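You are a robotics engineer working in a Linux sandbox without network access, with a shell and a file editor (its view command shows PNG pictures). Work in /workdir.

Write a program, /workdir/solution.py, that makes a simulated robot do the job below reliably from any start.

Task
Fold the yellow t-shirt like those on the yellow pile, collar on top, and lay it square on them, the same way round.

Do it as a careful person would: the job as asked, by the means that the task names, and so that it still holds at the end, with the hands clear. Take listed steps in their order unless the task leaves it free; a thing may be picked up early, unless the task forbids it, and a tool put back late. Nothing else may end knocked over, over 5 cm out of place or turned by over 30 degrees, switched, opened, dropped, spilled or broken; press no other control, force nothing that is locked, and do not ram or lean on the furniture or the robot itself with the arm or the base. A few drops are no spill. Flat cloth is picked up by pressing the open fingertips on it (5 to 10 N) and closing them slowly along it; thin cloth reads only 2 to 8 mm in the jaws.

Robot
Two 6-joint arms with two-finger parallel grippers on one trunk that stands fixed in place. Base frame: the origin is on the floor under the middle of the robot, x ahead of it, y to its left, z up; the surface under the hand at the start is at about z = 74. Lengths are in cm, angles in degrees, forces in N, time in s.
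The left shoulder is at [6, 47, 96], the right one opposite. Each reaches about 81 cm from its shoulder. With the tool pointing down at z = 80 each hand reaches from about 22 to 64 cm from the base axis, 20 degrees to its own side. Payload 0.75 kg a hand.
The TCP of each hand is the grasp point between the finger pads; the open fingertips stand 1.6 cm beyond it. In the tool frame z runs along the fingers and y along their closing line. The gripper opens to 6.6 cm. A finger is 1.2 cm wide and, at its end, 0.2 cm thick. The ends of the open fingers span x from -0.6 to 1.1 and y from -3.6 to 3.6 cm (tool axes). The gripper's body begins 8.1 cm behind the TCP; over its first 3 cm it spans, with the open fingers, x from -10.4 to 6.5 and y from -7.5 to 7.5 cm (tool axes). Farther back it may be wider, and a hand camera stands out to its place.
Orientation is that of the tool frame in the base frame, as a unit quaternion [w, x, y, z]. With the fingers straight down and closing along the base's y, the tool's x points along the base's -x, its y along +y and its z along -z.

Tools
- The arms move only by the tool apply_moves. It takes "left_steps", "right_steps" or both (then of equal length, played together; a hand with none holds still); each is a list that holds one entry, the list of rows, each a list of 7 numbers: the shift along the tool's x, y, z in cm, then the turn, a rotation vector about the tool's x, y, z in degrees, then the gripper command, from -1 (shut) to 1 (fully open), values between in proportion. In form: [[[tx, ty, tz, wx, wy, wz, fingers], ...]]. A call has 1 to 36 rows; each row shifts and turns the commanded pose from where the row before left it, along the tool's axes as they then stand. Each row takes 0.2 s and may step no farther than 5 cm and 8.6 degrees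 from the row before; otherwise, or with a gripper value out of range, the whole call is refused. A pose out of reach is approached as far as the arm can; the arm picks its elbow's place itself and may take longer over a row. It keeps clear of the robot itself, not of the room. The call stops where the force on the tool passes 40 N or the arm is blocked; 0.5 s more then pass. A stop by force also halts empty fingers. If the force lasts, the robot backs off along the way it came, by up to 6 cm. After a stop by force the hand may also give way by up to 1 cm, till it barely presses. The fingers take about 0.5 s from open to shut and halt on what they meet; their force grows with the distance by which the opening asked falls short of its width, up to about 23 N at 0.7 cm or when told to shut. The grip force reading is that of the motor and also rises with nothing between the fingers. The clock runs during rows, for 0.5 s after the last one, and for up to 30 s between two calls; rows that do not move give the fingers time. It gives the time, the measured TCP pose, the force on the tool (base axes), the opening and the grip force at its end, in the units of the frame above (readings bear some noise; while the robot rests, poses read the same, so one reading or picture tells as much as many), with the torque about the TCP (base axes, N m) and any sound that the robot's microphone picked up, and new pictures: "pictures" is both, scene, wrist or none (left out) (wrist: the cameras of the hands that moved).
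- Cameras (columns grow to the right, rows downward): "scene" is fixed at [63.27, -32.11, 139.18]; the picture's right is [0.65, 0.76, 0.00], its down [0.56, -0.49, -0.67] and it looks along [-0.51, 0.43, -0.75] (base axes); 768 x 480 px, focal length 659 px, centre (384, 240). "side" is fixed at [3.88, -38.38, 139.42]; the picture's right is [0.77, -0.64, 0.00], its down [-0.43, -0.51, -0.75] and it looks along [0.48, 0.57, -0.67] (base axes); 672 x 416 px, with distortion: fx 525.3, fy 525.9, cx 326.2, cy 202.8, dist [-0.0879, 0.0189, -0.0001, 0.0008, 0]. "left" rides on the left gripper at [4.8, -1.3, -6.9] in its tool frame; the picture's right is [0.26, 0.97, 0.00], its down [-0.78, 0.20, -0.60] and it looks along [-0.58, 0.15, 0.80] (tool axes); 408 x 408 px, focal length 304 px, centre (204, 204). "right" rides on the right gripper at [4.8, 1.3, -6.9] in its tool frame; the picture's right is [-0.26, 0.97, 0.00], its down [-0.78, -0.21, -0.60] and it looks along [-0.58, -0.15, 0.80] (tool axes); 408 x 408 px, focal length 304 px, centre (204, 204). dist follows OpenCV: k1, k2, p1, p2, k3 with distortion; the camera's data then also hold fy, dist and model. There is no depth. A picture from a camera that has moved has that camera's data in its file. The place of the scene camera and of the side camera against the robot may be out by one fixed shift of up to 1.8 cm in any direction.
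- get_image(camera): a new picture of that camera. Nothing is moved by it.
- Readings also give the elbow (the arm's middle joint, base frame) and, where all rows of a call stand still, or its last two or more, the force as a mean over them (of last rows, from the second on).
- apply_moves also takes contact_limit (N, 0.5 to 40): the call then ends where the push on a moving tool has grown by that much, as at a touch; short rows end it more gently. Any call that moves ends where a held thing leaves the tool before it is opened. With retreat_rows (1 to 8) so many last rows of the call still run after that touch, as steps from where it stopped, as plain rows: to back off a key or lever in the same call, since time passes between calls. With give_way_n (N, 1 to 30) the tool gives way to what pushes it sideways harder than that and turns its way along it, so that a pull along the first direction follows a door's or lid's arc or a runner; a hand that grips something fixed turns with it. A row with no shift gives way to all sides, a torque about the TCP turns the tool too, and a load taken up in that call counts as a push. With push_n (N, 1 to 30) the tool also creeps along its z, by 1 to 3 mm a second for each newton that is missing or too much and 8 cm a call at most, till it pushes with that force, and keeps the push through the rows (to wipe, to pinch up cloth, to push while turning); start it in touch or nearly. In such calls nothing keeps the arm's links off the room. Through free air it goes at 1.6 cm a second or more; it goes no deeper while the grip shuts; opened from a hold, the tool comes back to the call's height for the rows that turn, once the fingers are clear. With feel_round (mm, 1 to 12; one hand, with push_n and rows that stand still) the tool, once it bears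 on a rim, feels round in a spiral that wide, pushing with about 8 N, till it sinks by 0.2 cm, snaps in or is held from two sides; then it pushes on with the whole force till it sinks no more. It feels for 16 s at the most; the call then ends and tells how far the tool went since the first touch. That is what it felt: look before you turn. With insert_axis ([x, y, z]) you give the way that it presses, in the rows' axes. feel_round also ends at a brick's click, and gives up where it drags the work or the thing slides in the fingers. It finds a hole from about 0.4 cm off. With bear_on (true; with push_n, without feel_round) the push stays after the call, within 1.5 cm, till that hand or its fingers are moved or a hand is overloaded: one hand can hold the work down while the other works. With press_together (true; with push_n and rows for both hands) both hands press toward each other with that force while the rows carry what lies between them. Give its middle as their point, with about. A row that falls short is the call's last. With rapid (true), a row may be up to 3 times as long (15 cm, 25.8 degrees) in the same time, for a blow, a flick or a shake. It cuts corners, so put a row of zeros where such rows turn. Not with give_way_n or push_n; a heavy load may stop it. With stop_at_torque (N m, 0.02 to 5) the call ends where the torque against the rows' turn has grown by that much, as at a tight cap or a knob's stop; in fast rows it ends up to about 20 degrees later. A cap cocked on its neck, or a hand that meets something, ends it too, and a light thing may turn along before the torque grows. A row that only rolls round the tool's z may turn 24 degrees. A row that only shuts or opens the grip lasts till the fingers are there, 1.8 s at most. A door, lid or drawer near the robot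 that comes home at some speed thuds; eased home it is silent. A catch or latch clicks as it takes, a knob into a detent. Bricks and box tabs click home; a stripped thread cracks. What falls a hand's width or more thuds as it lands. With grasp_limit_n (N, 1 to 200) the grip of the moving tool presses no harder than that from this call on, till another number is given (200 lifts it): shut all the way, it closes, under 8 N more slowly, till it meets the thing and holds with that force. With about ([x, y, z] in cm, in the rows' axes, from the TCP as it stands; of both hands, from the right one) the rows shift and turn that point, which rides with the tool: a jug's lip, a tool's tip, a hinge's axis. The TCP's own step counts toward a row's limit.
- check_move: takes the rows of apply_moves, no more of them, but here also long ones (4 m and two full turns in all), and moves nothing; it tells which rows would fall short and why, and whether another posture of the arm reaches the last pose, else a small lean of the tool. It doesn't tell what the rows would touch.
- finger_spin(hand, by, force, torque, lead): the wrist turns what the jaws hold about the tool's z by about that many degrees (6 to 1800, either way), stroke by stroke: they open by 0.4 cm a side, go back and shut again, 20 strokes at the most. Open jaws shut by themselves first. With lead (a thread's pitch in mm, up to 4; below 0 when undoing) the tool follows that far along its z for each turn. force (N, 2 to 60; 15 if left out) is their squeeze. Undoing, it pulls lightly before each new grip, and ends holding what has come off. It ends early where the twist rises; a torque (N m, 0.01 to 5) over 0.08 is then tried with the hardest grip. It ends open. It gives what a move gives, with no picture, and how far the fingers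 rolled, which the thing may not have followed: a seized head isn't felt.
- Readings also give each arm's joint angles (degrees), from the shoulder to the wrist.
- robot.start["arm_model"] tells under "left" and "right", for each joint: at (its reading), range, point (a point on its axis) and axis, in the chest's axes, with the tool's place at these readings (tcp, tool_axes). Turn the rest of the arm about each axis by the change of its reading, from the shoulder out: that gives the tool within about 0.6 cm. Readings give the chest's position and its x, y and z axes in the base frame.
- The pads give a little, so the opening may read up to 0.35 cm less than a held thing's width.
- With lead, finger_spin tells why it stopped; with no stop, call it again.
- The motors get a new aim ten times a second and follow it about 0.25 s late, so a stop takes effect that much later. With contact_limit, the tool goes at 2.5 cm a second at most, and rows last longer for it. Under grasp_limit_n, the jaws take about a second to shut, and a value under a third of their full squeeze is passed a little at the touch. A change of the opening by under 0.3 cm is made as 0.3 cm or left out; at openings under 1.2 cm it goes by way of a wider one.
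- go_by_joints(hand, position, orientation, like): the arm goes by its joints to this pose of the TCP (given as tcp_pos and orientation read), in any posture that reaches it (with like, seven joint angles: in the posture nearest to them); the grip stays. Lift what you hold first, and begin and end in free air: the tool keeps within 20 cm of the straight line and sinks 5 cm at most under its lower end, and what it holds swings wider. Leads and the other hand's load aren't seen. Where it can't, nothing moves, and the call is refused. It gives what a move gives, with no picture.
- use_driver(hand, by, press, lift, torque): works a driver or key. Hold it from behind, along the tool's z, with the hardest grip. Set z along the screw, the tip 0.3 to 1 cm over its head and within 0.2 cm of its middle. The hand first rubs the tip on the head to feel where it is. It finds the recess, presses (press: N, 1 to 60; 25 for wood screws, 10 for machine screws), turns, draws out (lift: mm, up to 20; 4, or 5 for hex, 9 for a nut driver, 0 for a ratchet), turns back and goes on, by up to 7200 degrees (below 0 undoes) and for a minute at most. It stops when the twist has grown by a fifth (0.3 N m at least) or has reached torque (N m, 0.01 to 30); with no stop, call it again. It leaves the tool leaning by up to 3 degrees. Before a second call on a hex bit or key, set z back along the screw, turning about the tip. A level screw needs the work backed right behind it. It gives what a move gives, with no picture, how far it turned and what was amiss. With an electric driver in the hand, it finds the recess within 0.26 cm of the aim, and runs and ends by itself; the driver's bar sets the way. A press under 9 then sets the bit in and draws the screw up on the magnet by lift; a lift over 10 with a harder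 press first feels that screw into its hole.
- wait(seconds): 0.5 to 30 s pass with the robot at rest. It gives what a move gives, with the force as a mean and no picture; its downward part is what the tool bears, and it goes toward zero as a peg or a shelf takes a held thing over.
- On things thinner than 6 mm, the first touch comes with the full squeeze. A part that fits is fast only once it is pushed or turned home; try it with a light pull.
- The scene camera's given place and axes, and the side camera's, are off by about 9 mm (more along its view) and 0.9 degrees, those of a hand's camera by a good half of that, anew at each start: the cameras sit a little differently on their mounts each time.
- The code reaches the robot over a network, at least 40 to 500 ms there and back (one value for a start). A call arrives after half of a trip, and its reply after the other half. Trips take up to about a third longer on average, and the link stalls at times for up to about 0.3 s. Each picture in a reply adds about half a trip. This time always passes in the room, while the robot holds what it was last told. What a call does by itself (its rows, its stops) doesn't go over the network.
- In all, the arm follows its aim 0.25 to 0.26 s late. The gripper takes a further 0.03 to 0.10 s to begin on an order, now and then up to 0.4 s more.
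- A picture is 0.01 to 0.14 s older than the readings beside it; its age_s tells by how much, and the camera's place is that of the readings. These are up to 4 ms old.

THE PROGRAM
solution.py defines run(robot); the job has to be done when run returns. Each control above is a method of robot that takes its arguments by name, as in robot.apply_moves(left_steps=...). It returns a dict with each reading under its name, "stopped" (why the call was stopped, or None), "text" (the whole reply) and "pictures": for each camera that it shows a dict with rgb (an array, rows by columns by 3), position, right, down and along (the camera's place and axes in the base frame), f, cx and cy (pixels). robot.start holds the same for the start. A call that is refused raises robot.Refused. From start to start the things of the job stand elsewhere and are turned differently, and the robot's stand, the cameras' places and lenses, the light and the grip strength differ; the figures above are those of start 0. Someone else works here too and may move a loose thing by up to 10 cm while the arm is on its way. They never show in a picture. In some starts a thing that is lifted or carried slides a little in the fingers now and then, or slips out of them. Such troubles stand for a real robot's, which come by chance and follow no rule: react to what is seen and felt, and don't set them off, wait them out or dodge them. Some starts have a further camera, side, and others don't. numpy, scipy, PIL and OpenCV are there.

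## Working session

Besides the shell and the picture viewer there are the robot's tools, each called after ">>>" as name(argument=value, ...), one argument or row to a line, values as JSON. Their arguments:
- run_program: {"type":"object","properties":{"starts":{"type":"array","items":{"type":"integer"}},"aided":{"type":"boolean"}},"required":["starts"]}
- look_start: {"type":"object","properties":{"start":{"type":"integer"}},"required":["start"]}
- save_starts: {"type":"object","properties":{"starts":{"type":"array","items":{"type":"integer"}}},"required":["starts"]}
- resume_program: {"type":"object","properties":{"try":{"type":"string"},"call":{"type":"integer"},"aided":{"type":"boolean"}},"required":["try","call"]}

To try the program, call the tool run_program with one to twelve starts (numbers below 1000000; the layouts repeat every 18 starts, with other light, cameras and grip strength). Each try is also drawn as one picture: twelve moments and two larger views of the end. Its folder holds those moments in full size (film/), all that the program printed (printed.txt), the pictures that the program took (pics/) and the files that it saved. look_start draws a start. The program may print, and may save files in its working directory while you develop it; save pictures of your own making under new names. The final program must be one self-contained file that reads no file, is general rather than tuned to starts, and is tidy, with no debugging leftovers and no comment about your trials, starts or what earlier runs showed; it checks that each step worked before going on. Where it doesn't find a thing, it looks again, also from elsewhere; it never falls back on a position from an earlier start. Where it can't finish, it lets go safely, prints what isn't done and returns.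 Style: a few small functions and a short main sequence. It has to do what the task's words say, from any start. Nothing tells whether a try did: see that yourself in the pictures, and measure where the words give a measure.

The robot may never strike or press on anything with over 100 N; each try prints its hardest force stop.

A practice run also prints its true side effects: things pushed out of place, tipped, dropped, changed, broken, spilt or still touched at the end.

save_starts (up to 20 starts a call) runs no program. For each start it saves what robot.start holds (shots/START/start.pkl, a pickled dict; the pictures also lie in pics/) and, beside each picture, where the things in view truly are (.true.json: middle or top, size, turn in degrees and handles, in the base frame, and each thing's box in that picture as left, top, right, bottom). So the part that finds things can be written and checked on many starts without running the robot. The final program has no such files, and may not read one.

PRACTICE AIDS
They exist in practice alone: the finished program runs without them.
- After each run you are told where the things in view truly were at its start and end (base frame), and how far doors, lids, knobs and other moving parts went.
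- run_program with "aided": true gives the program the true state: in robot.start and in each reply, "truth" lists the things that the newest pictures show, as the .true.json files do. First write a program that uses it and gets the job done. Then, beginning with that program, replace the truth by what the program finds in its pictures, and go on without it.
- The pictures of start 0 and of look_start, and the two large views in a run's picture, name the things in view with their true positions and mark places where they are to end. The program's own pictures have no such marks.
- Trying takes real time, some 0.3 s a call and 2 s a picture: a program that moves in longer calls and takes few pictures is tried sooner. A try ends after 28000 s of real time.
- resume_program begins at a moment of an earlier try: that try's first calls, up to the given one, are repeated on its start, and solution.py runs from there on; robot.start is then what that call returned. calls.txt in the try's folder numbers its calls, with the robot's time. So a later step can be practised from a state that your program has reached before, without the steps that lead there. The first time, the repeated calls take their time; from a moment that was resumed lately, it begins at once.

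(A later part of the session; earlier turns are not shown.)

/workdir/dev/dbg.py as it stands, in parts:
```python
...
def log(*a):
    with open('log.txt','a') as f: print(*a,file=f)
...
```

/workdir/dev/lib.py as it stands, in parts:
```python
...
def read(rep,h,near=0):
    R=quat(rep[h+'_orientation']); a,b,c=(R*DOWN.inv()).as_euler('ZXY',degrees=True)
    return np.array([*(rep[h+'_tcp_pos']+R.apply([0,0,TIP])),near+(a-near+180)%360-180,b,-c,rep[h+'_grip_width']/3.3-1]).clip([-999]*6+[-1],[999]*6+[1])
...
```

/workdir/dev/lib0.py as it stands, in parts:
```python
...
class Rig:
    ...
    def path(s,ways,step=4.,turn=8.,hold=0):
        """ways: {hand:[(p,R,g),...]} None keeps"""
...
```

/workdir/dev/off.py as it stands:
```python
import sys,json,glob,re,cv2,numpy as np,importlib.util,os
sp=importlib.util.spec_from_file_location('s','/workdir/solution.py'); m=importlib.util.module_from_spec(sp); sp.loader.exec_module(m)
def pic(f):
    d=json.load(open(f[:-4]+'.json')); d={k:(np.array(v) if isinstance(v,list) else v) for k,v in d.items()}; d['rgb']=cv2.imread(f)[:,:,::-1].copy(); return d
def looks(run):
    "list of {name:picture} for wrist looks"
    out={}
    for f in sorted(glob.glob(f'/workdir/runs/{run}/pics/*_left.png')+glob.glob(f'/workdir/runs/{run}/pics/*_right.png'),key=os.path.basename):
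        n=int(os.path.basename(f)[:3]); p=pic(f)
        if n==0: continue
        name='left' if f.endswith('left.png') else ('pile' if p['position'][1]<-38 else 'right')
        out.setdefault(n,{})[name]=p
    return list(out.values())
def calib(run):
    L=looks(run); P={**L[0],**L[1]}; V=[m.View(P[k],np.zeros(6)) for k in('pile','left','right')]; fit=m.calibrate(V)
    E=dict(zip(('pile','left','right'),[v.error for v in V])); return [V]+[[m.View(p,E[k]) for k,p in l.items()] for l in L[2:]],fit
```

View /tmp/a.png

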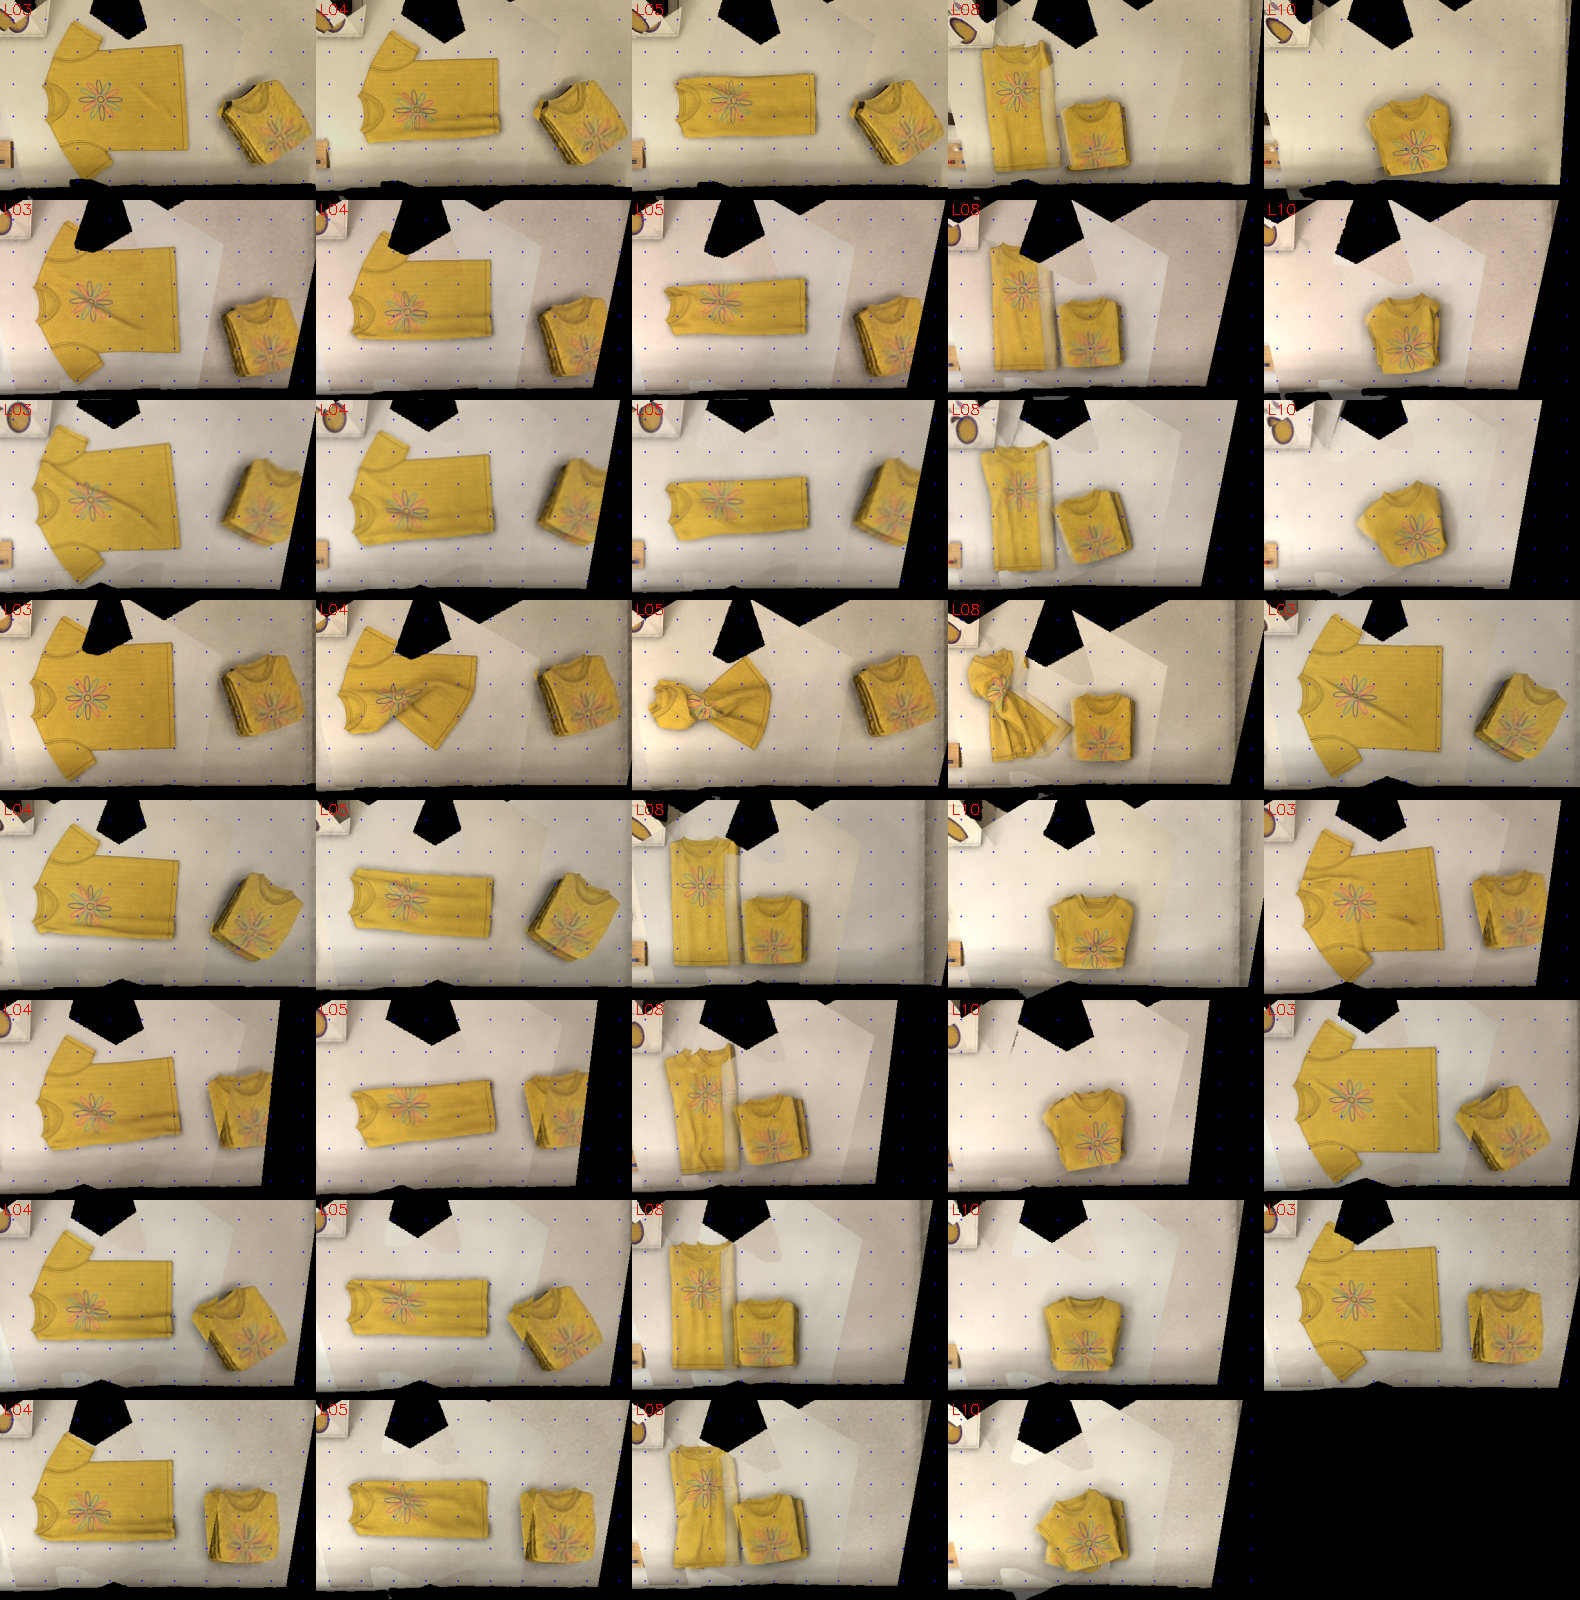

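```bash
cd /workdir && ls runs/012_start2/pics | tr '\n' ' ' | sed 's/[0-9a-z_]*\.json//g'; python3 - <<'E'
import glob,cv2,numpy as np
rows=[]
for s in (2,0):
    f=sorted(glob.glob(f'runs/012_start{s}/pics/*_scene.png'))[2:7]
    rows.append(np.hstack([cv2.resize(cv2.imread(x),(480,300),interpolation=cv2.INTER_AREA) for x in (f[0],f[1],f[2],f[4])]))
rows.append(np.hstack([cv2.resize(cv2.imread(f'runs/012_start{s}/L10.png')[120:290,130:310],(480,453),interpolation=cv2.INTER_CUBIC) for s in (2,0,8,13)]))
cv2.imwrite('/tmp/a.png',np.vstack(rows))
E
```

```text
 000_left.png  000_right.png  000_scene.png  000_side.png  002_right.png  005_left.png  005_right.png  014_left.png  014_right.png  025_left.png  025_right.png  037_left.png  037_right.png  047_left.png  047_right.png  050_right.png  058_left.png  058_right.png  060_left.png  060_right.png  068_left.png  068_right.png  068_scene.png  069_left.png  069_right.png  069_scene.png  070_left.png  070_right.png  070_scene.png  071_left.png  071_right.png  071_scene.png  072_left.png  072_right.png  072_scene.png  073_left.png  073_right.png  073_scene.png  075_left.png  075_right.png 
```

View /tmp/a.png

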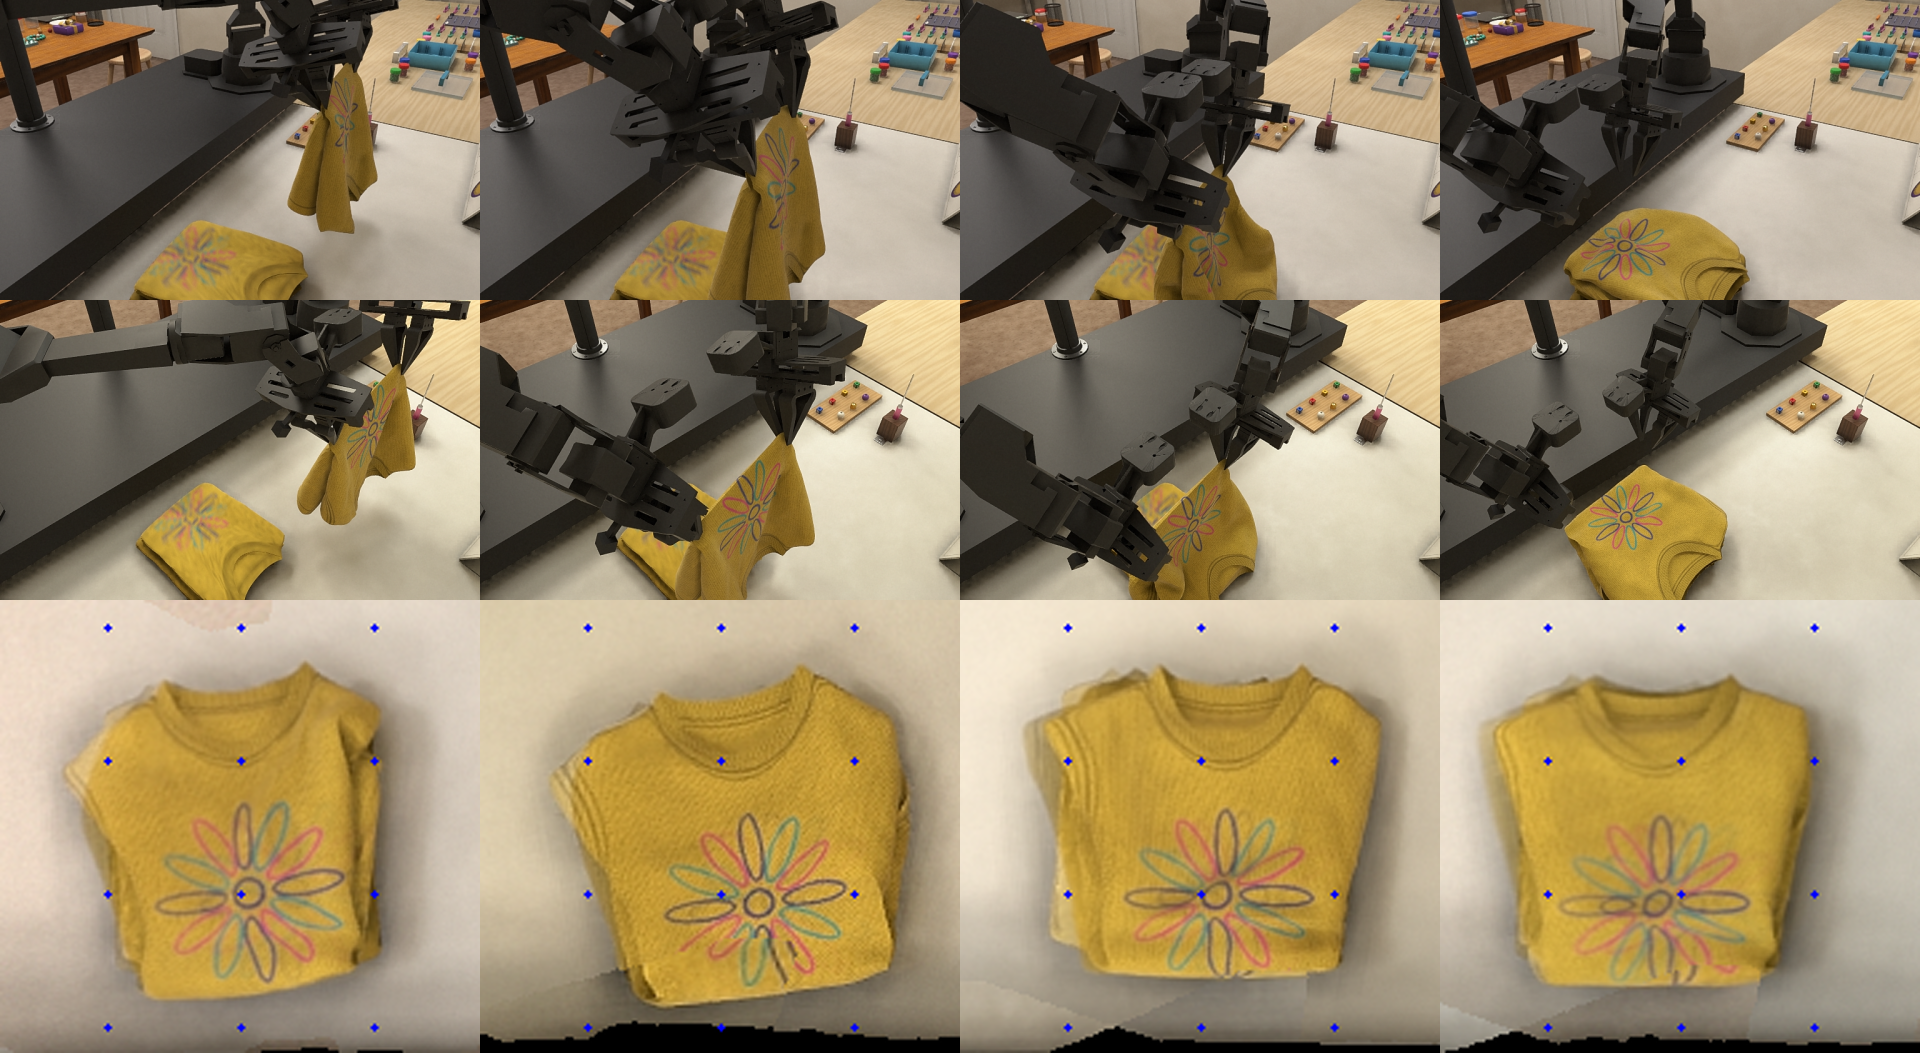

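```bash
cd /workdir && grep -E "fold_side/pinch|FIT|LOOK 3" runs/012_start7/log.txt | grep -v " 78.3 " | head -11 | cut -c1-175; for s in 0 3 12 14 8; do grep -E "LOOK (8|10|11|12) " runs/012_start$s/log.txt | sed 's/.*top[^)]*)//' | tr '\n' ' '; echo; done; grep "push_pile" runs/012_start8/log.txt | cut -c1-140; grep "push_pile" runs/012_start2/log.txt | tail -4| cut -c1-140
```

```text
LOOK 3 call 11 _cloth/cloth [('neck', [45.3, 23.1, 74.2], 'hem', [[29.8, -20.7, 74.2], [63.1, -19.8, 74.2]], 'top', 74.7)]
FIT _fitted 45.2+22.9j -88.3 misfit 0.48 from 45.0+22.5j -90.0
 13 fold_side/pinch/hover t=37 l [ 37.5  18.5  74.9 -88.3   0.  -10.    0. ] off [ 0.2 -0.2  0.5  0.   0.3  0.1] F [-0.5 -0.2  1.6] w 3.29 
 13 fold_side/pinch/hover t=37 r [ 38.6 -18.4  74.9  91.7   0.  -10.    0. ] off [ 0.3  0.4  0.5 -0.2 -0.2  0.8] F [-0.2  0.   0.6] w 3.31 
 14 fold_side/pinch t=39 l [ 37.5  18.5  74.9 -88.3   0.  -10.    0. ] off [ 0.3 -0.2 -0.5 -0.3  0.6  0.4] F [-2.6  1.5 14.5] w 3.33 
 14 fold_side/pinch t=39 r [ 38.6 -18.4  74.9  91.7   0.  -10.    0. ] off [ 0.3  0.5 -0.6 -0.2 -0.7  1.1] F [-2.4 -0.3 13. ] w 3.27 
 15 fold_side/pinch t=43 l [ 37.8  18.2  74.4 -88.6   0.6  -9.6  -1. ] off [ 0.1  0.1  0.   0.2  0.3 -0.1] F [ 1.1 -1.3  8.5] w 0.32 
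 15 fold_side/pinch t=43 r [ 39.  -17.9  74.3  91.4  -0.7  -8.9  -1. ] off [ 0.  -0.1 -0.1  0.2  0.1 -0.1] F [-0.1 -0.2  9.6] w 0.0 
PINCH fold_side/pinch [0.32, 0.0]
FIT _fitted 41.5+25.7j -87.9 misfit 1.58 from 43.7+22.9j -88.3
 21 fold_side/pinch/hover t=59 l [ 49.4  21.8  74.9 -87.9   0.   28.    0. ] off [-0.2  0.2 -0.1  0.  -0.4 -0.4] F [-0.5  0.2  1.5] w 3.29 
, ([34.6, -11.6, 77.1], -83.0), ([34.5, -12.1, 75.0], -83.0)] , ([34.6, -11.6, 77.1], -83.0)] 
, ([37.8, -9.7, 77.1], -72.0), ([39.0, -11.4, 75.0], -74.0)] , ([38.0, -8.8, 77.1], -66.0), ([39.2, -11.1, 75.0], -72.0)] 
, ([37.1, -8.7, 77.1], -80.0), ([37.9, -10.4, 75.0], -82.0)] , ([37.8, -8.1, 77.1], -77.0), ([38.0, -10.3, 75.0], -82.0)] 
, ([37.0, -8.3, 77.1], -79.0), ([37.6, -10.0, 75.0], -82.0)] , ([34.3, -6.9, 77.1], -102.0), ([37.2, -11.6, 75.0], -82.0)] 
, ([36.2, -9.0, 77.1], -89.0), ([36.5, -10.4, 75.0], -90.0)] , ([36.1, -8.2, 77.1], -94.0), ([36.5, -10.4, 75.0], -91.0)] , ([37.4, -18.5, 77.1], -102.0), ([37.0, -19.6, 75.0], -101.0)] , ([33.2, -38.9, 77.1], -124.0), ([32.5, -38.9, 75.0], -123.0)] 
 37 push_pile/hover t=106 r [ 37.8 -56.6  78.6  60.8   0.    0.    1. ] off [ 0.3 -0.1  0.2  0.3  0.3 -0.3] F [ 0.4 -0.2  0.9] w 6.6 
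 38 push_pile/hover t=107 r [ 37.8 -56.6  75.2  60.8   0.    0.    1. ] off [ 0.1 -0.  -0.   0.1  0.2 -0.1] F [ 0.2 -0.2  1.6] w 6.6 
 39 push_pile t=113 r [ 42. -19.  75.  94.   0.   0.   1.] off [ 0.2 -1.1 -0.3 -0.6  0.2 -0.8] F [-2.3 -6.8  6.4] w 6.6 
 40 push_pile t=114 r [ 42.2 -21.   75.   94.    0.    0.    1. ] off [-0.2  0.1 -0.9  0.2  0.5 -0.6] F [ 1.9  1.1 -0.5] w 6.6 
 57 push_pile/hover t=164 l [ 33.5   1.5  79.1 -90.    0.   30.    1. ] off [ 0.2 -0.1 -0.3 -0.4 -0.1 -0.7] F [ 1.1 -1.6  0.2] w 6.56 
 58 push_pile/hover t=165 l [ 33.5   1.5  75.7 -90.    0.   30.    1. ] off [ 0.1  0.1 -0.4 -0.2 -0.  -0.6] F [ 0.7 -1.   0.9] w 6.6 
 59 push_pile t=168 l [ 37.9  -9.9  75.5 -98.5   0.   30.    1. ] off [ 0.   0.6 -1.5  0.3 -0.5 -1.5] F [-5.2  6.3  1.8] w 6.6 
 60 push_pile t=169 l [ 38.2  -7.9  75.5 -98.5   0.   30.    1. ] off [-0.8 -0.4 -1.5 -0.7 -0.4 -1. ] F [ 6.1 -7.4  1.7] w 6.6 
 64 push_pile/hover t=178 r [ 35.8  -7.6  79.1  81.    0.  -26.    1. ] off [-0.  -0.7 -0.9  0.2  0.  -1.6] F [-3.  -5.1  1.2] w 6.6 
 65 push_pile/hover t=179 r [ 35.8  -7.6  75.7  81.    0.  -26.    1. ] off [ 0.1 -0.5 -0.8  0.3 -0.1 -1. ] F [-0.5 -1.2  1.9] w 6.6 
 66 push_pile t=185 r [ 41.9 -33.   75.5  60.8   0.  -30.    1. ] off [-0.3  0.3 -1.1  1.   0.4 -1.4] F [ 3.6  4.5 -1.1] w 6.6 
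 67 push_pile t=186 r [ 42.9 -31.3  75.5  60.8   0.  -30.    1. ] off [-0.1 -0.4 -0.5  0.7 -0.2 -1. ] F [-4.2 -2.4  1.1] w 6.6 
 40 push_pile t=114 r [ 34.  -21.3  75.   94.    0.    0.    1. ] off [-0.3 -0.1 -0.9  0.6  1.2 -1.2] F [ 1.9  2.9 -1.8] w 6.59 
 57 push_pile/hover t=165 l [ 34.3   2.3  79.1 -82.9   0.   30.    1. ] off [-0.5  0.  -0.2 -0.6 -0.1 -0.6] F [ 0.6 -1.3  0.3] w 6.6 
 58 push_pile/hover t=166 l [ 34.3   2.3  75.7 -82.9   0.   30.    1. ] off [-0.5  0.2 -0.5 -0.5 -0.2 -0.6] F [0.  0.4 1.4] w 6.6 
 59 push_pile t=168 l [ 32.7 -17.1  75.6 -78.2   0.   40.    1. ] off [  1.7  16.5  -1.   -4.   -0.6 -11.1] F [ 1.7 -3.2  0.9] w 6.6 ERR sto
```

```bash
cd /workdir && python3 - <<'E'
import sys; sys.path.insert(0,'/workdir/dev')
from off import *
np.set_printoptions(precision=1,suppress=True)
for run in ['012_start%d'%s for s in (0,2,3,7,8,12,13,14)]+['011_start%d'%s for s in (6,10)]:
    W,fit=calib(run); print(run,'L',W[0][1].error[3:],'R',W[0][2].error[3:],'P',W[0][0].error[3:],re.findall(r'PINCH \S+ (.*)',open(f'runs/{run}/log.txt').read()))
E
grep -h PINCH runs/011_start{0,2,3,7}/log.txt | cut -d' ' -f3- | tr '\n' ' '
```

```text
012_start0 L [-1.2  3.   0.8] R [-1.1  0.2 -1.3] P [-0.7  0.6 -1.4] ['[0.7, 0.74]', '[0.31, 0.62]', '[0.74, 0.7]']
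012_start2 L [ 2.4 -0.7 -1.2] R [1.9 3.4 3. ] P [3.2 1.7 3.1] ['[0.33, 0.33]', '[0.29, 0.62]', '[0.66, 0.66]']
012_start3 L [ 3.7 -0.5 -1. ] R [-1.8 -2.6  2.1] P [-3.4 -1.5  2. ] ['[0.29, 0.33]', '[0.31, 0.33]', '[0.64, 0.48]']
012_start7 L [-0.1  0.1 -1.7] R [2.3 6.2 2.7] P [5.1 3.9 2.8] ['[0.32, 0.0]', '[0.25, 0.0]']
012_start8 L [-1.8  1.6 -2.2] R [ 0.3 -1.1  1.8] P [-0.4 -1.2  1.8] ['[0.37, 0.37]', '[0.31, 0.34]', '[0.85, 0.78]']
012_start12 L [ 4.4 -0.2  2.3] R [-3.  -1.8  0.2] P [-3.2 -0.4 -0. ] ['[0.31, 0.61]', '[0.31, 0.48]', '[0.71, 0.75]']
012_start13 L [ 0.5 -1.1  3.3] R [ 0.9 -1.4  0.6] P [ 0.5 -1.5  0.7] ['[0.3, 0.33]', '[0.26, 0.3]', '[0.41, 0.7]']
012_start14 L [ 1.7 -0.6  0.4] R [-0.1  0.7  2.9] P [0.1 0.8 2.8] ['[0.3, 0.34]', '[0.27, 0.19]', '[0.65, 0.23]']
011_start6 L [-0.3  0.9 -0.4] R [3.3 0.1 2.4] P [ 2.5 -1.9  2.6] ['[0.35, 0.66]', '[0.35, 0.35]', '[0.49, 0.69]']
011_start10 L [-1.5 -0.   0.1] R [0.3 1.  0.7] P [0.8 0.8 0.6] ['[0.32, 0.32]', '[0.3, 0.28]', '[0.64, 0.62]']
[0.16, 0.31] [0.33, 0.18] [0.29, 0.17] [0.33, 0.33] [0.3, 0.32] [0.25, 0.16] 
```

```bash
cd /workdir
grep -n -B2 -A14 "scoop" runs/008_start1/solution.py | sed -n 1,50p | cut -c1-220; for s in 1 14 15 2 5 7 8 9; do grep -A2 -E " scoop" runs/008_start$s/log.txt | cut -c1-135; done | head -20
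```

```text
163-    r.go('down',right=[q(-2,73.6,tg,g0)],step=.8,hold=1)
164-    if tg>20:
165:        r.go('scoop',right=[q(dep,73.6,tg,g0)],step=.8,pictures='wrist')
166-        r.go('shut',right=[q(dep,74,tg,-1)],gstep=.25)
167-    else:
168:        r.go('scoop',right=[q(-2+dep-2,73.6,tg,g0)],step=.8,pictures='wrist'); p=r.p['right']
169-        r.go('shut',right=[W(p,g=-1,z=74)],gstep=.25)
170-    p=r.p['right']
171-    def up(f,z,t): return fit('right',W(p,dx=-e[0]*drift*f,dy=-e[1]*drift*f,z=z,tilt=sg*t))
172-    r.go('lift',right=[up(.2,80,tg),up(.5,88,tg*.6)],step=2); r.snap()
173-    r.go('lift',right=[up(1,101,10)],step=2,hold=2); r.snap()
174-    d=np.array([np.cos(np.radians(yw+90)),np.sin(np.radians(yw+90))]); C=np.array([x,y]); hd=dep*.7
175-    def w(s,z,g=-1): return fit('right',P(*(C+s*d),z,yw+fl,0,0,g))
176-    if lay==0:
177-        r.go('carry',right=[w(13,102-hd)],step=2.5,turn=5,hold=2); r.snap()
178-        r.go('lay',right=[w(11,99-hd),w(1,89-hd)],step=2); r.snap()
179-    else:
180-        r.go('carry',right=[fit("right",W(w(22,101-hd),dy=8)),w(24,100-hd)],step=2.5,turn=5,hold=2); r.snap()
181-        r.go('lay',right=[w(20,93-hd),w(13,88-hd),w(3,85-hd)],step=2); r.snap()
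182-    r.go('lay',right=[w(-6+hd,81.5),w(-11+hd,79.3)],step=1.5,hold=1); r.snap()
 45 scoop   t=95.8 r [40.5 -9.2 74.8  0.7 25.   0.   0.7] off [0.6 0.4 1.  0.3 1.5 1.1] F [-2.3 -2.9  3.4] w 5.42 
 46 shut    t=98.0 r [ 40.6 -11.7  74.    0.7  25.    0.   -1. ] off [0.3 1.4 0.6 0.9 1.6 0.9] F [3.8 3.4 4. ] w 0.34 
 47 lift    t=100.5 r [40.5 -4.2 88.   0.7 15.   0.  -1. ] off [ 0.1  0.2  0.6 -0.1  1.3  0.7] F [-3.2 -3.1 -0.4] w 0.32 
 37 scoop   t=96.2 r [ 35.  -13.4  75.7  -1.8  35.4  -0.8   0.7] off [0. 0. 0. 0. 0. 0.] F [ 1.6  0.6 -0.8] w 5.66 ['stopped in row 4 (
 38 shut    t=98.3 r [ 34.8 -11.5  74.   -0.1  35.    0.   -1. ] off [ 0.3 -0.2  0.7 -0.2  0.6  0.4] F [-2.3 -3.3  7.1] w 0.34 
 39 lift    t=100.8 r [34.8 -7.5 88.  -0.1 21.   0.  -1. ] off [-0.4 -0.5 -1.3 -0.3 -1.1 -1. ] F [ 0.7  0.2 -2.8] w 0.3 
 50 scoop   t=112.1 r [ 48.4 -14.7  74.3  -2.7  15.    0.    0.7] off [ 0.3 -0.6  0.6 -0.8  0.6 -0. ] F [-6.3 -6.1  7.9] w 5.65 
 51 shut    t=115.0 r [ 48.4 -14.7  74.   -2.7  15.    0.   -1. ] off [ 0.   0.7  0.9 -0.   1.2  0.5] F [-1.  -0.1  6.7] w 0.86 
 52 lift    t=117.1 r [ 48.4 -14.7  88.   -2.7   9.    0.   -1. ] off [-0.4 -0.2 -1.5 -0.2 -0.4 -1.2] F [ 2.2  1.1 -4.1] w 0.78 
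 40 scoop   t=83.3 r [50.1 -9.7 74.8  3.9 25.   0.   0.7] off [ 0.1 -0.1  0.5  0.1  0.5 -0. ] F [-3.2 -1.7  1.2] w 5.49 
 41 shut    t=85.3 r [ 50.2 -12.3  74.    3.9  25.    0.   -1. ] off [-0.4  1.   0.2  0.3  0.7 -0.2] F [3.9 3.5 3.1] w 0.72 
 42 lift    t=87.7 r [50.  -8.3 88.   3.9 15.   0.  -1. ] off [-0.4 -0.2 -0.3 -0.1  0.3 -0.6] F [-3.6 -3.1 -1.4] w 0.62 
 41 scoop   t=107.3 r [ 53.6 -12.8  76.4  -1.7  45.3   0.    0.7] off [ 0.  0.  0. -0.  0.  0.] F [ 2.1  1.8 -0.4] w 5.65 ['stopped in 
 42 shut    t=109.9 r [ 51.9 -11.4  74.    1.   45.    0.   -1. ] off [ 0.4 -0.2  0.6 -0.2  0.2  0.2] F [-1.8 -0.3  2.3] w 0.0 
 43 lift    t=112.6 r [51.8 -7.4 88.   1.  27.   0.  -1. ] off [-0.2 -0.4 -1.2 -0.9 -0.8 -1.4] F [-0.7 -1.  -1.2] w 0.0 
 40 scoop   t=88.3 r [ 50.6 -11.9  73.6  -2.3   0.    0.    0.7] off [0.2 0.4 0.6 0.1 0.8 0.3] F [1.1 1.2 3.9] w 5.5 
 41 shut    t=96.3 r [ 50.6 -11.9  74.   -2.3   0.    0.   -1. ] off [-0.   0.3  0.1  0.1  0.6 -0.2] F [0.8 1.  3.9] w 0.62 
 42 lift    t=99.2 r [50.9 -4.4 88.  -2.3 18.   0.  -1. ] off [-0.3  0.  -1.7 -0.4 -0.9 -1.3] F [ 8.3  7.6 -0.5] w 0.48 
 38 scoop   t=103.0 r [ 52.  -17.3  74.3  -4.   15.    0.    0.7] off [-0.4  0.1  0.6 -0.4  0.4 -0.7] F [-8.7 -5.1  8.9] w 5.75 
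 39 shut    t=105.7 r [ 52.  -17.3  74.   -4.   15.    0.   -1. ] off [-0.1  0.   0.3 -0.4  0.3 -0.6] F [-3.1 -1.1  1.5] w 0.0 
```

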